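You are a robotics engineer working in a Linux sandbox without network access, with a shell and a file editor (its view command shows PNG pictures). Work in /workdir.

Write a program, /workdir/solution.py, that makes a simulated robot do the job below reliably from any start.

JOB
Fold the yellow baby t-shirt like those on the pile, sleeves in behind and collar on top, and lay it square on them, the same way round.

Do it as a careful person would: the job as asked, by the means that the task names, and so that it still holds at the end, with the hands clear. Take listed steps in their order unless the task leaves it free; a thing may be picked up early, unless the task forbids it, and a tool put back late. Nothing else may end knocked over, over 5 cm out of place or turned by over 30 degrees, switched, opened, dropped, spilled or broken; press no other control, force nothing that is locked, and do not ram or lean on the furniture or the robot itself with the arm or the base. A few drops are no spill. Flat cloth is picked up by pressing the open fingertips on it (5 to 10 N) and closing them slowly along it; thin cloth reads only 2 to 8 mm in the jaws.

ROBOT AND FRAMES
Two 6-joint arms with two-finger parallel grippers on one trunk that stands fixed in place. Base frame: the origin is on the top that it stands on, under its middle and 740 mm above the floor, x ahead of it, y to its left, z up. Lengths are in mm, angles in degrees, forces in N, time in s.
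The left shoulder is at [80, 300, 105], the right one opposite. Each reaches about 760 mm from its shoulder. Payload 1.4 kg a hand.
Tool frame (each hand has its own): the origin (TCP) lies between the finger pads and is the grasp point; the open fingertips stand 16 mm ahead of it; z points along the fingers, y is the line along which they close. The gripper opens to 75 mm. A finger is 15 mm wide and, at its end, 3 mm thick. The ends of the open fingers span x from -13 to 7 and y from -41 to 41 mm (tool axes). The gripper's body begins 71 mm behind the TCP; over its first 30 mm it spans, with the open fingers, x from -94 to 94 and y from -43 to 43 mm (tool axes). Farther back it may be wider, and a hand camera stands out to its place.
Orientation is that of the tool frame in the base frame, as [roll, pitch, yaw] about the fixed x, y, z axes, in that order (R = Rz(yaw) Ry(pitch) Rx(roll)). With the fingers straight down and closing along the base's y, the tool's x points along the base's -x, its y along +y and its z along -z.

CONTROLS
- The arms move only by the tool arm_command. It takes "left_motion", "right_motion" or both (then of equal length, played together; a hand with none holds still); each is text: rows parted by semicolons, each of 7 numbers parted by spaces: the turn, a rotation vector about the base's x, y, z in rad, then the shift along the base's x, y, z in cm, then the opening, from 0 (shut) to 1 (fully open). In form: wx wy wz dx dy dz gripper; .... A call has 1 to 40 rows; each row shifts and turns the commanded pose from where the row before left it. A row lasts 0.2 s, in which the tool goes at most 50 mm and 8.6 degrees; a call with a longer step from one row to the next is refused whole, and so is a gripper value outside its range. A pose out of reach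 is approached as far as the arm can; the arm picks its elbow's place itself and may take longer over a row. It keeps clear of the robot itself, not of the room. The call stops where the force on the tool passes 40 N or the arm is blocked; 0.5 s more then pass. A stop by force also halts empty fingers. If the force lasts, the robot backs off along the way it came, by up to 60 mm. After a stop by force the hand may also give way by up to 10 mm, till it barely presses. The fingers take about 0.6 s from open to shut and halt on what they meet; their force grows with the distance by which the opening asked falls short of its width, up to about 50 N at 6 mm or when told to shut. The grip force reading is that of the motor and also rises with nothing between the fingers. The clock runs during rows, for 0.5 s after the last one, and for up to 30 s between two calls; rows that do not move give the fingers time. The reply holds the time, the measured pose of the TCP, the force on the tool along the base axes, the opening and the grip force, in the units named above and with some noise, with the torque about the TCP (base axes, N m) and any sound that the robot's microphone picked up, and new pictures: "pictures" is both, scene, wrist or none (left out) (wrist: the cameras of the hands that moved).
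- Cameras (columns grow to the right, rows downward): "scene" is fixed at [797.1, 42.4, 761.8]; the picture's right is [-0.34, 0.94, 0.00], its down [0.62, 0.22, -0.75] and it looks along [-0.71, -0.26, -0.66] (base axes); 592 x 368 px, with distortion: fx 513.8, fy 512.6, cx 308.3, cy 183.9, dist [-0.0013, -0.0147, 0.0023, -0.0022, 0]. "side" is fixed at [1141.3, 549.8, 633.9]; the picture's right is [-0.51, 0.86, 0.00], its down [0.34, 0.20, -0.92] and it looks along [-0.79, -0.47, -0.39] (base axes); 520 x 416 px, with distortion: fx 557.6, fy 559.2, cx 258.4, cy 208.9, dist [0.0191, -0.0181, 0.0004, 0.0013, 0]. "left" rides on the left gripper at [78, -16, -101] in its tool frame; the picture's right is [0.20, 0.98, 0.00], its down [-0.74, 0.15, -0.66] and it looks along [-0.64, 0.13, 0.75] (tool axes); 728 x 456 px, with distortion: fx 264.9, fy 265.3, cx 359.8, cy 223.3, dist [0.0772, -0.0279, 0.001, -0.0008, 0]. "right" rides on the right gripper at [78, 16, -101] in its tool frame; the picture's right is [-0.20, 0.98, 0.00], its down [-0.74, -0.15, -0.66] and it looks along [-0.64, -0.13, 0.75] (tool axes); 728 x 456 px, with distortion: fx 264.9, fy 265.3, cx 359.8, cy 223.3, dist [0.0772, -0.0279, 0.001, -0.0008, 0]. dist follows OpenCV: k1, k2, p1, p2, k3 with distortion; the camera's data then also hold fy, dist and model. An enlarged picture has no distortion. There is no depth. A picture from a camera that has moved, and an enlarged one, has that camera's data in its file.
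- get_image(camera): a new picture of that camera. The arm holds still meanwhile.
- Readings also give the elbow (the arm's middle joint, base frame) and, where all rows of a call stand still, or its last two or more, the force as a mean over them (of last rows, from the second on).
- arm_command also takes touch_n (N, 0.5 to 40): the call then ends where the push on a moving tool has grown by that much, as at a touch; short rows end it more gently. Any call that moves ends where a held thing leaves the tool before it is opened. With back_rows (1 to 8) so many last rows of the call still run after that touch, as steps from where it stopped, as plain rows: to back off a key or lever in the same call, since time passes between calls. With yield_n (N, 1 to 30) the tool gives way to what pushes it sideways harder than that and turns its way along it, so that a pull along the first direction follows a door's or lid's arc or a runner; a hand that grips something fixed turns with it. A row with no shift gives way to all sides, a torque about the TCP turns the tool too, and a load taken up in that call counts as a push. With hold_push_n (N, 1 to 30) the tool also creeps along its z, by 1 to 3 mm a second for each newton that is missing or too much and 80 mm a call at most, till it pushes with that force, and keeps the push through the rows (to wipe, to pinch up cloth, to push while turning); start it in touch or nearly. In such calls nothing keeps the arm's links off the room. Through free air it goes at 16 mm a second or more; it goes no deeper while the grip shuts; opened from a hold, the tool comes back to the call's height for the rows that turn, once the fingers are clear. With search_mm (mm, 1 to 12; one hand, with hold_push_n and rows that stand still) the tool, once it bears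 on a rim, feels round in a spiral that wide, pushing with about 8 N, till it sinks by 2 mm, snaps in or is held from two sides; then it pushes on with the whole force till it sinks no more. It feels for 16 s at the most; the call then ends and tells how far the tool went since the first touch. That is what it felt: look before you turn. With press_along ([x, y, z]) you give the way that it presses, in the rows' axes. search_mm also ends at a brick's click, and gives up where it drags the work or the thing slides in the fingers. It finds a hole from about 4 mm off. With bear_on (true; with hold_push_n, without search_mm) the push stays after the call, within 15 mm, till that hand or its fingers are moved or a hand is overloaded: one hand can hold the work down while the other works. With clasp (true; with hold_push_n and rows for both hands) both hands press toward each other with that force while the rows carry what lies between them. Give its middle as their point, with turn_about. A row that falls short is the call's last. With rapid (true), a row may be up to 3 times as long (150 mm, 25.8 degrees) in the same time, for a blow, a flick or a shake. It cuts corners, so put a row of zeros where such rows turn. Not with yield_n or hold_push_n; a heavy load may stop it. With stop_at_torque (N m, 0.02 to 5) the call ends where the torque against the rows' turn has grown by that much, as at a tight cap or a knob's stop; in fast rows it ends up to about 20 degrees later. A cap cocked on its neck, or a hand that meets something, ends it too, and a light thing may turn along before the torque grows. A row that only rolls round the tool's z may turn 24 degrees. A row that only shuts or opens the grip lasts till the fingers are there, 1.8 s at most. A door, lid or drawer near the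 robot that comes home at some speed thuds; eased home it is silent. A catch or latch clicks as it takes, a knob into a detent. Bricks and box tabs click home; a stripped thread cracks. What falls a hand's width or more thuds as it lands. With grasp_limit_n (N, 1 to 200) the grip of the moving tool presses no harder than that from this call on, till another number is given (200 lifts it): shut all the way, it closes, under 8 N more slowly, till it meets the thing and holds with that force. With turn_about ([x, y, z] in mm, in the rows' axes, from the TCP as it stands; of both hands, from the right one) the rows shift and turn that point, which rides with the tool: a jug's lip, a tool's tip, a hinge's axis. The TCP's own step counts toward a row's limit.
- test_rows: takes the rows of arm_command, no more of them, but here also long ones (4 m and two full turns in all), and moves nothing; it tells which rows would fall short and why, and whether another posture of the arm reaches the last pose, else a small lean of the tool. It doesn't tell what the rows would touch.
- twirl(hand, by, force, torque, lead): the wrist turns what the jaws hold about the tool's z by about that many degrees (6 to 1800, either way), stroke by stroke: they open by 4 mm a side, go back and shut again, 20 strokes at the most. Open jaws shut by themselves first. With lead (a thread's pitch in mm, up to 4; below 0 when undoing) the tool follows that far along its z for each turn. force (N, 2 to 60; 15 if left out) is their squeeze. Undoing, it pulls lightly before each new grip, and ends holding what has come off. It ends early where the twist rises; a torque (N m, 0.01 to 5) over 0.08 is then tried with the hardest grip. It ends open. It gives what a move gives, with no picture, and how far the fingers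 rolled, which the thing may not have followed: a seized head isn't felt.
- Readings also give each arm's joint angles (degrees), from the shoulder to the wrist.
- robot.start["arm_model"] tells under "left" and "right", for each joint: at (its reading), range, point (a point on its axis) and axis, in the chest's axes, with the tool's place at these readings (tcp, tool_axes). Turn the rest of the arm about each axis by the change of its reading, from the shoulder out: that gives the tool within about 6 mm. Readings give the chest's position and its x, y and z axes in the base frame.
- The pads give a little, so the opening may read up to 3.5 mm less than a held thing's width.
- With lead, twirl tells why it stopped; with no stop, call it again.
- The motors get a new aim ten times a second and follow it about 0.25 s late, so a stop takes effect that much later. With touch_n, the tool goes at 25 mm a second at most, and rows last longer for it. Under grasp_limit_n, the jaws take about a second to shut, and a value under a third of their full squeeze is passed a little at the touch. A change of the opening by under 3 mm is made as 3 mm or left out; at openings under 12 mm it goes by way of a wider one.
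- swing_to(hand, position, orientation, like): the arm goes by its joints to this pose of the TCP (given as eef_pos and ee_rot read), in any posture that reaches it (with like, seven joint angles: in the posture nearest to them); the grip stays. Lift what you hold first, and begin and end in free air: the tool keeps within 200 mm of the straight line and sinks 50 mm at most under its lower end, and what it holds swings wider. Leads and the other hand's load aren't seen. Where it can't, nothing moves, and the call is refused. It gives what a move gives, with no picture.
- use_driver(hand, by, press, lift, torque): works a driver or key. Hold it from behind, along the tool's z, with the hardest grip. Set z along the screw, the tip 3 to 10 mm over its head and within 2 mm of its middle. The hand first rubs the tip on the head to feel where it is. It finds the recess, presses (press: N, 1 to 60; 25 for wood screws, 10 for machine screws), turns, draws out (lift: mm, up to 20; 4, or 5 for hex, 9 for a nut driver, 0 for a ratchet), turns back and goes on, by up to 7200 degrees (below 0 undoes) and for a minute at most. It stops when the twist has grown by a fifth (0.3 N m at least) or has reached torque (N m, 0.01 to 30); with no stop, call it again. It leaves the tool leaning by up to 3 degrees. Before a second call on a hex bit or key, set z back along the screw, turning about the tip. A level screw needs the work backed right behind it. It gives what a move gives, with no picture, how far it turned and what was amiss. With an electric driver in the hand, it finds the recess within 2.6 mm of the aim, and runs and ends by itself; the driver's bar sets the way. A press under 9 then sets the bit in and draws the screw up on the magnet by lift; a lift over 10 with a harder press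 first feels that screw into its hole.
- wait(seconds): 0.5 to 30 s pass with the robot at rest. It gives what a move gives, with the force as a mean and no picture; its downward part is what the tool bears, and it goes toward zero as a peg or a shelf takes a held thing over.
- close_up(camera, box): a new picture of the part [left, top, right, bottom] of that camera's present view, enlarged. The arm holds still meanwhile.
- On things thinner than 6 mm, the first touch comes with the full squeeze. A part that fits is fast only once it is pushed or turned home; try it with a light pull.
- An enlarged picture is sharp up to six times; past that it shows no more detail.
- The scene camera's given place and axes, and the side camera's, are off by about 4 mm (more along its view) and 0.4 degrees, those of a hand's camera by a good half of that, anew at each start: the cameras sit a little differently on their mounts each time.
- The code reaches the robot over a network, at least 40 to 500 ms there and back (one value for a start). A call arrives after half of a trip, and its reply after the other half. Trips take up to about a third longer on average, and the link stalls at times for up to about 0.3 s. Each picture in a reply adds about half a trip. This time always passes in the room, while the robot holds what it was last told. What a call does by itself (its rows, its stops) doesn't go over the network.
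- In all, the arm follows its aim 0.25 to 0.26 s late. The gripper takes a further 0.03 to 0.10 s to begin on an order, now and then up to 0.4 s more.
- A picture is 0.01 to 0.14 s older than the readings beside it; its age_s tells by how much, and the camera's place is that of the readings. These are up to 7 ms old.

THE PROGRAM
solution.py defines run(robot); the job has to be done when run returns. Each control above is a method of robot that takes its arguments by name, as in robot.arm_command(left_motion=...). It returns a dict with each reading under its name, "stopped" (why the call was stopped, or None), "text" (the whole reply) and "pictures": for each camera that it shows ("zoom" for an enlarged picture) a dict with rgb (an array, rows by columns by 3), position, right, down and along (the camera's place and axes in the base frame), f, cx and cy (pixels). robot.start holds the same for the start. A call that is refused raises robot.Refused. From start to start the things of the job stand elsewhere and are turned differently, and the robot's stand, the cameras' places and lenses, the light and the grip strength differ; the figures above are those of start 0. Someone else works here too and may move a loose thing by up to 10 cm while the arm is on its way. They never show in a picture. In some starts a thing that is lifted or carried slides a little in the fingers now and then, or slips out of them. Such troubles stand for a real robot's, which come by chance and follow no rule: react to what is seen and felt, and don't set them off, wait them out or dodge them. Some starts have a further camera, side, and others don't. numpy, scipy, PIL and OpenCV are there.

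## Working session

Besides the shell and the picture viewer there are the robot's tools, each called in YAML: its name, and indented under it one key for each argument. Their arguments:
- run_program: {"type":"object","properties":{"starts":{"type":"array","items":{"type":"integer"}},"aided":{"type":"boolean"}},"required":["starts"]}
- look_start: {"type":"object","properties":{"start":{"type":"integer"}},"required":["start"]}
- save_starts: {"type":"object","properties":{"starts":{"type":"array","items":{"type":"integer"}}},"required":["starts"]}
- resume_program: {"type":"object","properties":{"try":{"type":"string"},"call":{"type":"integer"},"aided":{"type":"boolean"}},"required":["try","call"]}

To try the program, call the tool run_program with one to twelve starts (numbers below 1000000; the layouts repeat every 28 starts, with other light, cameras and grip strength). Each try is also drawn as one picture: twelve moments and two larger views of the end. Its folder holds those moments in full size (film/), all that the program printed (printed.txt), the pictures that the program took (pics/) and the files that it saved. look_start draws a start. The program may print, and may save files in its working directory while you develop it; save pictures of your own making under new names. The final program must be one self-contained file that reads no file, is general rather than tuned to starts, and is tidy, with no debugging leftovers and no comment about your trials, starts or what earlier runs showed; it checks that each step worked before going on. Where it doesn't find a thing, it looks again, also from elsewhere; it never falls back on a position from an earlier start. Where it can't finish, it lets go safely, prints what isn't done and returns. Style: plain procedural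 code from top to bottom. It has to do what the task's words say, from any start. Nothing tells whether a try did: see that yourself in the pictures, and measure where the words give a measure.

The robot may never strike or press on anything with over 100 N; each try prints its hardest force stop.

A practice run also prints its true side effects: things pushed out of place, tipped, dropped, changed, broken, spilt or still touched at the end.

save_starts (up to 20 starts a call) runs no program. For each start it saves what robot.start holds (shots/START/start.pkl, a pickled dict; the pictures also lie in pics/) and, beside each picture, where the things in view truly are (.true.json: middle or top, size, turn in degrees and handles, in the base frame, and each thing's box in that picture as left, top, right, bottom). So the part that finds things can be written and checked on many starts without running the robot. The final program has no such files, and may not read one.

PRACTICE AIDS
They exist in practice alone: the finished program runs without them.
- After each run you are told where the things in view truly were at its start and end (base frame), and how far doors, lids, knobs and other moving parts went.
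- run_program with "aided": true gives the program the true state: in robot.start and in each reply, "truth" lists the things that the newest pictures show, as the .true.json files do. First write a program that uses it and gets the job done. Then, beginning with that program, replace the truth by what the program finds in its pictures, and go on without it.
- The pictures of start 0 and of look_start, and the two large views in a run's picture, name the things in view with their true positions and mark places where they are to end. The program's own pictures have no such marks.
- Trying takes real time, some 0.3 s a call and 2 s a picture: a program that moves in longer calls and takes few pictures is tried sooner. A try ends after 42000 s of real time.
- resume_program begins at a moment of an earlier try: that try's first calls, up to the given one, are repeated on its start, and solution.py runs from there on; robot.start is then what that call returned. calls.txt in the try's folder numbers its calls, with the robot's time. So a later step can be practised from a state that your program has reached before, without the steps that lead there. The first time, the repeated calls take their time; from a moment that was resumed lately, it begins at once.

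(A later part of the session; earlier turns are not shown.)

```bash
cd /workdir; ls; cat build.sh; wc -l src/*.py
```

```text
__pycache__
build.sh
old
pics
runs
shots
solution.py
src
start0
tools
view
#!/bin/bash
# build.sh part... : solution.py = library + parts
cd /workdir; (cd src; cat kin.py mot.py vis.py top.py fit.py act.py fold.py dbg.py "$@") > solution.py
   235 src/act.py
    52 src/dbg.py
     8 src/e23.py
     9 src/e24.py
    13 src/e25.py
    54 src/e26.py
    44 src/e26lib.py
    36 src/e27.py
    39 src/e28.py
    17 src/e29.py
    39 src/e30.py
    16 src/e31.py
    46 src/e32.py
    18 src/e33.py
    14 src/e34.py
    11 src/e35.py
   159 src/fit.py
   492 src/fold.py
   188 src/kin.py
    18 src/main0.py
     5 src/mk.py
   144 src/mot.py
     1 src/off6.py
     8 src/res.py
    96 src/top.py
   143 src/vis.py
  1905 total
```

```bash
cd /workdir; cat src/fold.py
```

```text
# ---------------------------------------------------------------- looking

MOST_STEPS = 150


def find_table():
    """Notes the table's grey in each hand's camera, and how far ahead it ends."""
    cameras = views_from(SURVEY)
    state["edge"] = min(map(table_edge, cameras))
    state["farthest"] += 150.0 * (state["edge"] < FARTHEST)
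    state["grey"] = {camera["hand"]: camera["grey"] for camera in cameras}
    say("EDGE", list(map(table_edge, cameras)))


def find_things(height=8.0):
    """Notes where the pile and the basket stand; gives the cameras that have looked, and the shirt's cells."""
    state["steps"] += 1
    if state["steps"] > MOST_STEPS:
        raise Failed("the t-shirt has not come out neatly folded on the pile, after many tries")
    for further in ([], [PARKED], [OUTWARD]):
        cameras, found = [], []
        for postures in (*further, ASIDE, SURVEY):
            views = views_from(postures) + ([look("scene")] if postures is PARKED else [])
            found += [(length(pile[0][0] - view["position"][:2]), pile) for view, pile in zip(views, map(pile_in, views)) if pile]
            cameras = views + cameras
        if found:
            state["pile"], state["pile size"] = min(found, key=lambda sight: sight[0])[1]
            say("  pile", state["pile"][0], heading(state["pile"][1][0]), state["pile size"])
        mask = shirt_mask(cameras, height)
        keep_cameras(cameras)
        if "pile" in state and mask.sum() > 6000:
            pile = box(state["pile"], *np.outer(state["pile size"] - 30.0, (-0.5, 0.5)))
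            state["clear"] = np.minimum(distance_to(pile) - 15.0, distance_to(np.any(list(map(basket_cells, cameras[2:4])), 0))).clip(0.0)
            return cameras, mask
    raise Failed("the yellow t-shirt is not to be seen" if "pile" in state else "the pile of folded shirts is not to be seen")


def lane(half):
    """The y about which something of this half width lies clear of pile and basket, and in reach of both hands."""
    taken = points_of(state["clear"] < 1.0)[:, 1]
    return min(np.min(taken[taken > 0.0], initial=300.0) - 25.0 - half, -50.0)


# ---------------------------------------------------------------- spreading the shirt out

def laying(spots, inwards, wide, apart, hang, end, line, run, **grip):
    """Lifts the shirt till it hangs, turns the spots' line, and draws it down over the length run to the frame end."""
    middle = np.mean(spots, 0)
    turn = wrap(line - heading(spots[0] - spots[-1])) * (len(spots) - 1)
    hub = out_of(end, (np.clip(into(end, middle)[0], 130.0, 200.0), 0.0))
    close, low = length(spots[0] - spots[-1]), min(hang, run - 20.0)
    way = [(0.85 * middle + 0.15 * hub, 80.0 + 4.0 * floor_at(middle), 0.0, close, 0.0), ((middle + hub) / 2, 0.85 * hang, 0.4, close, 0.0),
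           (hub, hang + 30.0, 1.0, close, 0.0), (hub, hang + 30.0, 1.0, wide, 0.0)]
    way += [(out_of(end, (u, 0.0)), z, 1.0, apart, tilt) for u, z, tilt in (
        (run, hang + 15.0, 0.0), (0.75 * run, low - 40.0, 0.0), (40.0, 25.0, 10.0), (0.0, 14.0, 15.0))]
    return action(spots, inwards, [[stop(xy + gap / 2 * toward(heading(spot - middle) + share * turn), z, share * turn, tilt * end[1][0])
                                    for xy, z, share, gap, tilt in way] for spot in spots], BRUSH_OFF, **grip)


def aside():
    """Where a lay across the table ends, clear of the pile."""
    return frame_at((min(state["edge"] - 135.0, 310.0), lane(100.0) + 50.0), -90.0)


def spreadings(corners, edge, run, apart=None):
    """Ways to lay the shirt across the table by one corner, or toward the robot by two that are held that far apart."""
    spots, inwards = [point + (26.0 if edge else 14.0) * inward for point, inward, _ in corners], [inward for _, inward, _ in corners]
    if len(corners) == 1:
        ways = [(0.0, 0.0, 385.0, aside(), 0.0, run)]
    else:
        wide, spans = (apart, (apart, 0.88 * apart, 0.75 * apart)) if apart else (410.0, (330.0,))
        lines = sorted((90.0, -90.0), key=lambda line: abs(wrap(line - heading(spots[0] - spots[1]))))
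        ways = [(wide, gap, 250.0 if wide > 300.0 else 290.0, frame_at((x, lane(gap / 2 + 22.0)), 0.0), line, 520.0 - x)
                for gap in spans for x in (190.0, 205.0, 230.0) for line in lines]
    return (laying(spots, inwards, *way, slack=45.0 if edge else 90.0, thick=28.0, edge=edge) for way in ways)


def lay(plan, mask, layings):
    """Lays the shirt by the plan. Two hands first draw it taut and go on by the layings for that span, which is returned."""
    span, pair = 0.0, len(plan["jobs"]) == 2
    if not grab(plan, mask, max(job["thick"] for job in plan["jobs"].values()) / 2):
        state["held"] = state["held"] if state["moved"] else [job["spot"] for job in plan["jobs"].values()]
        return span
    if pair and carry(plan, 0, 3):
        move(paths_of(plan, stops_of(plan, 3, 4)), speed=8.0, touch_n=6.0)
        left, right = (p + axes @ FINGERTIPS for p, axes in map(pose, HANDS))
        span = length(left - right)
        say("  span", round(span))
        plan = replanned(plan, layings(0.96 * span)) or plan
    finish(plan, 4 * pair)
    state["held"] = [job["end"] for job in plan["jobs"].values()]
    return span


def spread(mask):
    """Opens the shirt out: by two corners if they lie far apart, else by the one that hung lowest the last time."""
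    middle = points_of(mask)[distance_to(~mask)[mask].argmax()]
    held = state["held"] or [middle]
    corners = corners_of(grown(grown(mask, -5), 5) & box(frame_at((0, 0), 0), (0, state["edge"]), (-900, 900)))
    corners = [corner for corner in corners if state["clear"][cell(corner[0])] > 15.0 and not floor_at(middle)]

    def farthest_from(places):
        return sorted(corners, key=lambda corner: 0.8 * max(corner[2], 70.0) - length(corner[0] - places).min())

    least = 240.0 if mask.sum() > 50000 else state["least"]
    pairs = [(first, second) for first in farthest_from(held)[:2] for second in farthest_from([first[0]])
             if length(first[0] - held).min() > 70.0 and length(first[0] - second[0]) > least]
    choices = itertools.product((430.0, 250.0), pairs + list(zip(farthest_from(held))), (True, False))
    for run, chosen, edge in (*choices, (250.0, [(middle, toward(0.0), 180.0)], False)):
        plan = first_plan(spreadings(chosen, edge, run))
        if plan:
            break
    else:
        raise Failed("the shirt is out of reach")
    say("SPREAD", [(c[0].round(), round(c[2])) for c in chosen], round(length(chosen[0][0] - chosen[-1][0])), edge, run)
    state["least"] = min(state["least"] - 20.0, 335.0) if len(chosen) == 1 else np.inf
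    if lay(plan, mask, partial(spreadings, chosen, edge, run)) > 320.0:
        state["least"] = 200.0


def folding_place(sleeve):
    """Where the hem is to lie for the shirt to be on the table, with this much room for its left sleeve, and near the robot's middle."""
    x = np.clip(state["edge"] - 315.0, 120.0, 170.0)
    outline = [(u, min(sleeve, HALF_WIDTH + 25.0)) for u in (0.0, 60.0, 120.0)] + [(u, sleeve) for u in (200.0, 250.0, 300.0)]
    free = [y for y in range(-170, -19, 5) if state["clear"][cell(np.add(outline, (x, y)))].min() > 15.0]
    return frame_at((x, max(free, default=-170.0)), 0.0)


def hem_layings(spots, hem, end, runs, apart=None):
    """Ways to lay the shirt by the corners of its hem, held that far apart, to the frame end."""
    return (laying(spots, [hem[1][0]] * 2, apart or 220.0, apart or 204.0, 303.0, end, heading(end[1][1]), run, slack=45.0) for run in runs)


def hem_plan(mask, hem, face_up):
    """The plan and the layings that take the shirt face down to the folding place or else part of the way round, and which of the two."""
    spots = []
    for side in SIDES[::-1] if face_up else SIDES:
        v = side * (edge_at(mask, hem, 24.0, side) - 24.0)
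        spots.append(out_of(hem, (extent(mask, hem, 0, v)[0] + 22.0, v)))
    x, y = np.clip(folding_place(200.0)[0] + (25.0, 0.0), (158.0, -135.0), (np.inf, -25.0))
    for direct, end, runs in ((True, frame_at((max(x, 85.0 - 0.7 * y), y), 0.0), (368.0, 340.0)), (False, aside(), (340.0, 290.0, 240.0, 190.0))):
        layings = partial(hem_layings, spots, hem, end, runs)
        plan = first_plan(layings())
        if plan:
            say("HEM", hem[0], round(heading(hem[1][0])), "up" * int(face_up), "direct" if direct else "turn", round(length(spots[0] - spots[1])))
            return plan, layings, direct
    return None


def flat_frame(mask, hem):
    """The frame of the shirt if it lies flat with its sleeves out and its collar ahead, else None."""
    rows = np.array([30.0, 70.0, 110.0, 150.0])
    edges = np.array([extent(mask, hem, 1, u) for u in rows])
    slope, start = np.polyfit(rows, edges.mean(1), 1)
    frame = frame_at(out_of(hem, (0.0, start + 30.0 * slope)), heading(hem[1][0]) + np.degrees(slope) / 2)
    ends = [out_of(frame, (extent(mask, frame, 0, v)[1], v)) for v in (-85.0, -42.0, 0.0, 42.0, 85.0)]
    short = [(u - into(frame, end)[0]) * (end[0] < state["edge"] - 12.0) for u, end in zip((304, 325, 315, 325, 304), ends)]
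    sleeves = [(side * into(frame, points_of(mask))[:, 1]).max() for side in SIDES]
    say("  flat?", frame[0], round(heading(frame[1][0])), "widths", np.ptp(edges, axis=1), "short", np.array(short), "sleeves", np.array(sleeves))
    flat = np.ptp(edges, axis=1).min() > 2 * HALF_WIDTH - 12.0 and max(short) < 22.0 and min(sleeves) > 144.0
    way = heading(frame[1][0]) + heading((SHIRT_LENGTH, 0.8 * neck_in(mask, frame)))
    say(*["  edges", frame[0], round(way, 1), "neck"] if flat else [""])
    return frame_at(frame[0], way) if flat and abs(way) < 30.0 else None


def flatten():
    """Works on the shirt till it lies flat and face down; gives its cells and its frame."""
    lays_left, smoothed, state["held"] = 0, False, []
    while True:
        cameras, mask = find_things()
        hem = hem_in(mask, state["held"])
        face_up = hem and is_face_up(cameras, mask, hem)
        frame = hem and not face_up and flat_frame(mask, hem)
        found = hem and lays_left > 0 and not (frame and smoothed) and hem_plan(mask, hem, face_up)
        smoothed = found and not face_up
        if found:
            plan, layings, direct = found
            lay(plan, mask, layings)
            lays_left -= 1 + 2 * direct
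        elif frame:
            return mask, frame
        else:
            spread(mask)
            lays_left = 7


# ---------------------------------------------------------------- folding and stacking

PACKET = np.array([166.0, 146.0])  # the length and width to which the shirt is folded
STACKED = np.array([176.0, 160.0])  # and those that it then takes, like the shirts of the pile
TURNED = 168.0  # the way in which its collar points once it is turned over
ROWS = {"body": np.array([20.0, 60.0, 100.0]), "sleeve": np.array([150.0, 195.0, 240.0, 280.0])}


def edges_of(mask, frame, side, parts=ROWS):
    return np.array([edge_at(mask, frame, u, side) for part in parts for u in ROWS[part]])


def followed(before, frame, side):
    """The shirt's cells and frame after a step that has left its hem and this side's edge as they were."""
    after, rows, own = find_things(9.0)[1], np.linspace(30.0, 170.0, 6), into(frame, points_of(before))
    edges, points, fits = [edge_at(before, frame, u, side) for u in rows], points_of(after), []
    for way in heading(frame[1][0]) + np.array([0.0, -20.0, 20.0]):
        now = frame_at(out_of(frame_at(points.mean(0), way), -own.mean(0)), way)
        for _ in range(4):
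            ahead = np.percentile(into(now, points)[:, 0], 2) - np.percentile(own[:, 0], 2)
            off = side * np.subtract([edge_at(after, now, u + ahead, side) for u in rows], edges)
            slope, start = np.polyfit(rows, off, 1)
            now = frame_at(out_of(now, (ahead, start)), heading(now[1][0]) + heading((1.0, slope)))
        fits.append((off.std() + 100.0 * (~before[cell(out_of(frame, into(now, points)))]).mean(), now))
    misfit, now = min(fits, key=lambda fit: fit[0])
    say("  edges", now[0], round(heading(now[1][0]), 1), edges_of(after, now, 1.0), edges_of(after, now, -1.0), misfit)
    if misfit > 16.0:
        raise Rumpled
    return after, now


def placed(mask, frame, sleeve):
    """Slides the shirt by its leading edge to the folding place, unless it lies near enough; gives its cells and frame."""
    for slack in (1.0, 1.6):
        place = folding_place(sleeve)
        (x, y), turn = frame[0] - place[0], heading(frame[1][0])
        if max(frame[0][0] - 125.0, x + 8.0) > 0.0 and max(x / 15.0, -y / 21.0, y / 12.0, abs(turn) / 9.0) < slack:
            break
        y += 3.0 * turn
        grips = itertools.product((55.0, 235.0), [-np.sign(y)]) if abs(y) > abs(x) else itertools.product([25.0 if x > 0 else 250.0], SIDES)
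        spots = [(u, side * min(edge_at(mask, frame, u, side) - 24.0, HALF_WIDTH + 15.0)) for u, side in grips]
        say("SLIDE", place[0], np.array(spots).ravel())
        slide(mask, out_of(frame, spots), out_of(place, spots))
        mask, frame = followed(mask, frame, -1.0)
    return mask, frame


def side_folds(mask, frame, side, parts, pull=0.0):
    """Ways to turn these parts of one side onto the back, the sleeve farther by pull."""
    rows, out = np.arange(172.0, 300.0, 8.0), side * frame[1][1]
    edges = np.array([edge_at(mask, frame, u, side) for u in rows])
    cuff = min(np.average(rows, weights=np.maximum(edges - edges.max() + 30.0, 0.0)) + 16.0, 262.0)
    for low, opening in itertools.product((32.0, 52.0), (40.0, 30.0)):
        near, far = edge_at(mask, frame, low, side) - 14.0 - 2.0 * side, edge_at(mask, frame, cuff, side) - 20.0
        inner, end = 42.0 - 6.0 * side, np.interp(far, (120.0, 190.0), (46.0, 3.0 + 10.0 * side)) - pull
        arches = {"body": (low, near, 0.05, [(near - 10, 20, 5), (near - 20, 30, 20), ((near - 20 + inner) / 2, 33, 35),
                                           (inner - 2, 30, 42), (inner - 3, 23, 48), (inner, 16, 50)]),
                  "sleeve": (cuff, far, np.interp(far, (140.0, 180.0), (0.04, 0.08)),
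                             [(far - 12, 24, 0), (far - 26, 38, 0), ((far - 26 + end) / 2, 34 + 0.17 * (far - end), 0),
                              (end, 38, 15), (end - 4, 30, 27), (end - 2, 22, 35)])}
        spots, ways = [], []
        for u, start, slant, arch in map(arches.get, parts):
            spots.append(out_of(frame, (u, side * start)))
            ways.append([stop(out_of(frame, (u + slant * (v - start), side * v)), z, 0.0, tilt * out) for v, z, tilt in arch])
        yield action(spots, [-out, -out], ways, SIDE_OFF, opening, slack=15.0)


def crease_seen(hand, frame, side):
    """How far from the shirt's middle the hand that holds a sleeve sees the shoulder's crease."""
    camera = look(hand)
    cloth, seen = cloth_in(camera, 22.0)
    edges = {u: edge_at(largest(cloth), frame, u, side) for u in (210.0, 230.0, 250.0, 270.0) if cloth.any()}
    keep_views("held", [camera], frame=frame, side=side)
    say("  held", np.array(list(edges.values())), [int(seen[cell(out_of(frame, (u, side * (v + 5.0))))]) for u, v in edges.items()])
    return np.mean(sorted(v for u, v in edges.items() if v > 55.0 and seen[cell(out_of(frame, (u, side * (v + 5.0))))])[-2:] or 0.0)


def fold_side(mask, frame, side, parts):
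    """Turns these parts of one side onto the back, drawing the sleeve on till the shoulder is seen to be narrow enough."""
    folds = partial(side_folds, mask, frame, side)
    plan = first_plan(folds(parts), 90.0, [HANDS[::-int(side)][-len(parts):]]) or first_plan(folds(parts), 90.0)
    if not plan:
        parts = parts[-1:]
        plan = first_plan(folds(parts))
    say("SIDE", side, plan and [(h, parts[j["number"]]) for h, j in plan["jobs"].items()])
    if not plan or not grab(plan, mask):
        return
    hand, pull = max(plan["jobs"], key=lambda hand: plan["jobs"][hand]["number"]), 0.0
    for attempt in range(2 if carry(plan, 0, 4) and "sleeve" in parts else 0):
        excess = crease_seen(hand, frame, side) - PACKET[1] / 2 - 4.0 - side
        if excess < 3.0:
            break
        pull += min(1.6 * excess, 28.0)
        plan = replanned(plan, folds(parts, pull)) or plan
        move(paths_of(plan, stops_of(plan, 3, 4)))
    finish(plan, 4)


def half_folds(mask, frame):
    """Ways to turn the hem of the narrowed shirt over onto its shoulders."""
    hem, chest = extent(mask, frame, 1, 28.0), extent(mask, frame, 1, 250.0)
    collar = np.clip(into(frame, points_of(mask))[:, 0].max(), SHIRT_LENGTH - 15.0, SHIRT_LENGTH + 3.0)
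    for inset in (22.0, 17.0, 11.0):
        spots, ways = [], []
        for v, drift in zip(hem + [inset, -inset], (chest - hem).mean() + np.array([-3.0, 3.0])):
            start = extent(mask, frame, 0, v)[0] + 21.0
            end = 2 * (collar - PACKET[0]) - 22.0 - start
            spots.append(out_of(frame, (start, v)))
            arch = [(0.02, 0.2, 0.0), (0.14, 0.4, 0.0), (0.5, 0.47, 5.0), (0.78, 0.39, 15.0), (0.94, 0.26, 25.0), (1.0, 0.14, 35.0)]
            ways.append([stop(out_of(frame, (start + share * (end - start), v + min(2 * share, 1.0) * drift)),
                              rise * (end - start), 0.0, -tilt * frame[1][0]) for share, rise, tilt in arch])
        yield action(spots, [frame[1][0]] * 2, ways, LIFT_OFF, opening=44.0, slack=35.0, thick=18.0)


def fold(mask, frame):
    """Folds the flat shirt into a packet that lies face down; gives the frame in which it lay."""
    for side in SIDES:
        for attempt in range(3):
            parts = [part for part, most in (("body", 100.0), ("sleeve", 128.0)) if edges_of(mask, frame, side, [part]).max() > most]
            if not parts:
                break
            if len(parts) == 2:
                mask, frame = placed(mask, frame, edges_of(mask, frame, 1.0).max() + 35.0 * (side > 0))
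            fold_side(mask, frame, side, parts)
            mask, frame = followed(mask, frame, -side)
        if np.abs(edges_of(mask, frame, side) - PACKET[1] / 2).max() > 22.0:
            raise Rumpled
    for attempt in range(3):
        slope, start = np.polyfit(np.concatenate(list(ROWS.values())), (edges_of(mask, frame, 1.0) - edges_of(mask, frame, -1.0)) / 2, 1)
        frame = frame_at(out_of(frame, (0.0, start)), heading(frame[1][0]) + np.degrees(slope))
        plan = first_plan(half_folds(mask, frame), 90.0) or first_plan(half_folds(mask, frame))
        say("HALF", into(frame, points_of(mask))[:, 0].max())
        if plan and grab(plan, mask):
            finish(plan)
            return frame
        mask, frame = followed(mask, frame, 1.0)
    raise Rumpled


def packet_in(mask, way):
    """The frame in the middle of a packet's closed end that points about this way, and its length and width."""
    middle, _, turn = cv2.minAreaRect(points_of(mask).astype(np.float32))
    frame = frame_at(middle, turn + 90.0 * np.round(wrap(way - turn) / 90.0))
    frame = fitted_box(2.0 * mask - 1.0, np.sqrt(12.0) * into(frame, points_of(mask)).std(0), frame)
    size = np.ptp(np.percentile(into(frame, points_of(mask)), [0.2, 99.8], axis=0), axis=0)
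    return (out_of(frame, (extent(mask, frame, 0, 0.0)[0], 0.0)), frame[1]), size


def find_packet(floor, way):
    """Makes sure that the shirt, which lies at this height, is still a packet; gives the cameras and its cells, frame and size."""
    cameras, mask = find_things(floor + 18.0)
    packet, size = packet_in(mask, way)
    say("PACKET", packet[0], heading(packet[1][0]), size, mask.sum() / size.prod())
    if mask.sum() < 0.78 * size.prod() or (np.abs(size - (PACKET + STACKED) / 2) > (35.0, 28.0)).any():
        keep(None, mask)
        raise Rumpled
    return cameras, mask, packet, size


def turnings(mask, packet, long, over, goal):
    """Ways to lift a packet by the corners of its closed end and to lay it, turned over or not, with its collar ahead in goal.

    From the third stop to the seventh the hands swing the collar ahead, so that it lands face up.
    """
    turn = wrap(heading(goal[1][0]) - heading(packet[1][0]) + 180.0 * over)
    corners = extent(mask, packet, 1, 35.0) + [24.0, -24.0]
    spots = out_of(packet, [(extent(mask, packet, 0, v)[0] + 32.0, v) for v in corners])
    floor, end = floor_at(goal[0]), 35.0 - long / 2
    for hover in np.arange(55.0 if floor else 85.0, 0.0, -10.0):
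        way = [(out_of(packet, (u, corners.mean())), floor_at(spots[0]) + z, 0.0, 0.0) for u, z in ((35.0, 100.0), (60.0, long + 20.0))]
        way += [(out_of(goal, (a, 0.0)), floor + z, turn, tilt) for a, z, tilt in (
            (hover - 292.0, long + 20.0, 0.0), (hover - 182.0, long + 20.0, 1.0), (hover - 40.0, long + 5.0, 1.0), (hover - 8.0, 100.0, 10.0),
            (hover, 82.0, 10.0), (0.65 * hover + 0.35 * end, 82.0, 25.0), (0.2 * hover + 0.8 * end, 60.0, 30.0), (end, 24.0, 40.0))]
        ways = [[stop(xy + v * toward(heading(packet[1][1]) + turned), z, turned, tilt * goal[1][0]) for xy, z, turned, tilt in way]
                for v in corners - corners.mean() + [-4.0, 4.0]]
        yield action(spots, [packet[1][0]] * 2, ways, SLIP_OFF, opening=56.0, slack=8.0, thick=30.0)


def haulings(packet, goal):
    """Ways for one hand to draw a packet by its closed end, like a trailer, round a bow and then straight up onto the pile."""
    shares, tongue = np.linspace(0.0, 1.0, 13), 100.0
    for straight in (230.0, 200.0, 170.0):
        tails = [out_of(packet, (32.0 + tongue, 0.0)), out_of(goal, (straight, 12.0))]
        bow = CubicHermiteSpline([0.0, 1.0], tails, -length(tails[1] - tails[0]) * np.array([packet[1][0], goal[1][0]]))
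        places = bow(shares) + tongue * unit(bow(shares, 1))
        turns = np.unwrap(wrap(heading(-bow(shares, 1)) - heading(packet[1][0])), period=360.0)
        heights = np.interp(length(places - goal[0]), (170.0, 260.0), (PILE_HEIGHT + 45.0, 35.0))
        way = [*map(stop, places, heights, turns)] + [stop(out_of(goal, (a, 6.0)), PILE_HEIGHT + z, turns[-1], tilt * goal[1][0])
                                                      for a, z, tilt in ((-46.0, 42.0, 20.0), (-58.0, 26.0, 30.0))]
        yield action(places[:1], [packet[1][0]], [way], SLIP_OFF, opening=56.0, slack=8.0, thick=30.0)


def pile_now():
    """The pile's frame by what shows of it beside the carried packet."""
    cameras = [look(name) for name in ("scene", *HANDS)]
    keep_views("pile", cameras)
    votes = sum(weight * (2.0 * found - seen) for weight, (found, seen) in zip((0.3, 1.0, 1.0), map(pile_cells, cameras)))
    return fitted_box(votes, state["pile size"], state["pile"], 15.0)


def creases(camera, mask, collar, height):
    """How much of the folded shirt's top, but for its collar and print, is in shaded grooves or on their edges."""
    rgb, seen = top_view(camera, height)
    yellow, light = is_yellow(rgb), cv2.GaussianBlur(np.log(rgb[..., :2].sum(2)), (0, 0), 2.0)
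    depth = cv2.morphologyEx(np.where(yellow, light, np.median(light[mask])), cv2.MORPH_BLACKHAT, disc(20))
    marks = np.maximum(depth - 0.1, 0.0) + np.maximum(10.0 * np.hypot(*np.gradient(light)) - 0.2, 0.0)
    points = points_of(grown(mask, -12) & grown(yellow & seen, -8))
    return marks[cell(points[length(points - collar[0]) > 62.0])].sum()


def untidiness(cameras, mask, packet, size):
    """The worst fault of the shirt on the pile, as a share of what may be allowed."""
    pile, points, top = (out_of(state["pile"], (5.0, 0.0)), state["pile"][1]), points_of(mask), PILE_HEIGHT + 25.0
    nearest = min(cameras, key=lambda camera: length(camera["position"][:2] - pile[0]) + (mask & ~top_view(camera, top)[1]).sum() / 10.0)
    front = mask & box(pile, (0.0, 150.0), (-150.0, 150.0))
    collar, clear = collar_in(cameras, front if front.any() else mask, top, heading(pile[1][0]) + np.array([-15.0, 0.0, 15.0]))
    beyond = np.percentile(into(pile, points), [0.2, 99.8], axis=0) * [[-1.0], [1.0]] - STACKED / 2
    own = into((points.mean(0), packet[1]), points)
    faults = {"overhang": beyond.max() / 14.0,
              "shortfall": -beyond.min() / 22.0,
              "size": np.abs(beyond.sum(0) - 2.0).max() / 20.0,
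              "gaps in the outline": (1.0 - mask.sum() / size.prod()) / 0.18,
              "turn": abs(wrap(heading(packet[1][0]) - heading(pile[1][0]))) / 11.0,
              "part sticking out": (np.percentile(np.abs(own), 99.8, axis=0) - np.sqrt(3.0) * own.std(0) - 3.0).max() / 10.0,
              "collar hidden": (1.1 - clear) / 0.55,
              "collar aside": abs(into(packet, out_of(collar, (-35.0, 0.0)))[1]) / 21.0,
              "print hidden": 3.0 - max(print_area(camera, grown(mask, -12), top) for camera in cameras) / 1000.0,
              "creases": creases(nearest, mask, collar, top + 5.0) / 370.0,
              "pile uncovered": distance_to(mask)[largest(pile_cells(nearest)[0] & grown(mask, 40))].max(initial=0.0) / 24.0}
    say("RESULT", beyond.T.ravel(), "faults", np.array(list(faults.values())) * 100)
    keep(None, mask)
    zoom(at(points_of(mask).mean(0), 50), 200)
    return max(faults.values())


def swing_down(plan):
    carry(plan, 3, 7, speed=149.5)
    finish(plan, 7)


def turn_over(frame):
    """Lays the packet face up on the table; gives its length."""
    for attempt in range(3):
        _, mask, packet, size = find_packet(0.0, heading(frame[1][0]))
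        long = np.clip(SHIRT_LENGTH - 4.0 - into(frame, packet[0])[0], size[0], size[0] + 15.0)
        ways = partial(turnings, mask, packet, long, True, frame_at((min(state["edge"] - 145.0, 310.0), lane(110.0)), TURNED))
        plan = first_plan(ways(), 180.0) or first_plan(ways())
        if plan and grab(plan, mask):
            carry(plan, 0, 3, rest=2)
            swing_down(plan)
            return long
    raise Rumpled


def square_up(place):
    """Pushes the pile's top shirt back by its closed end if it has been drawn from this place."""
    pile, end = state["pile"], -state["pile size"][0] / 2 - 6.0
    back = into(pile, place[0])[0]
    way = [stop(out_of(pile, (end + u, 0.0)), PILE_HEIGHT - 16.0, 0.0, 30.0 * pile[1][0]) for u in (-25.0, back, back - 25.0)]
    plan = 8.0 < back < 45.0 and first_plan([action([way[0][:2]], pile[1][:1], [way], STAND_OFF, 0.0, slack=90.0, thick=60.0, edge=False)])
    say("SQUARE", back, plan and plan["cost"])
    if plan:
        go_over(plan)
        if move(paths_of(plan, [PINCH - 1, PINCH + 2])) and move(paths_of(plan, stops_of(plan, 1, 2)), speed=10.0):
            state["pile"] = out_of(pile, (back, 0.0)), pile[1]
        finish(plan, 2)


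def carry_to_pile(plan, ways, hauled):
    """Takes the packet to the pile, follows that if it has been moved or the hauled packet has drawn it along, and lays the packet down."""
    pause, place = -2 if hauled else 3, state["pile"]
    pile = pile_now() if carry(plan, 0, pause, rest=2) else place
    say("  pile now", pile[0], heading(pile[1][0]), state.get("piles"))
    if hauled:
        pile = out_of(place, (np.clip(into(place, pile[0])[0] + 4.0, -35.0, 0.0), 0.0)), place[1]
    if length(pile[0] - place[0]) > (6.0 if hauled else 15.0):
        state["pile"], plan = pile, replanned(plan, ways(pile)) or plan
        move(paths_of(plan, stops_of(plan, 0, pause)[-1:]), rest=3)
    if hauled:
        finish(plan, pause)
        square_up(place)
    else:
        swing_down(plan)


def stack(long):
    """Brings the packet onto the pile, by one hand where two do not reach, and lays it again till it is neat and square there."""
    floor, way = 0.0, TURNED
    cameras, mask, packet, size = find_packet(floor, way)
    for good_enough in (0.8, 0.85, 1.0):
        long, place = max(size[0] - 8.0, long - 5.0), state["pile"]
        ways = partial(turnings, mask, packet, long, False)
        lift = first_plan(ways(place), 180.0) or first_plan(ways(place))
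        plan = lift or not floor and first_plan(haulings(packet, place))
        if not plan:
            break
        if grab(plan, mask):
            carry_to_pile(plan, ways if lift else partial(haulings, packet), not lift)
            floor, way = PILE_HEIGHT, heading(state["pile"][1][0])
        cameras, mask, packet, size = find_packet(floor, way)
        allowed = min(0.85 + state["steps"] / 300.0, good_enough if lift and size[1] < STACKED[1] + 8.0 else 1.0)
        if floor and untidiness(cameras, mask, packet, size) < allowed:
            return
    raise Rumpled
```

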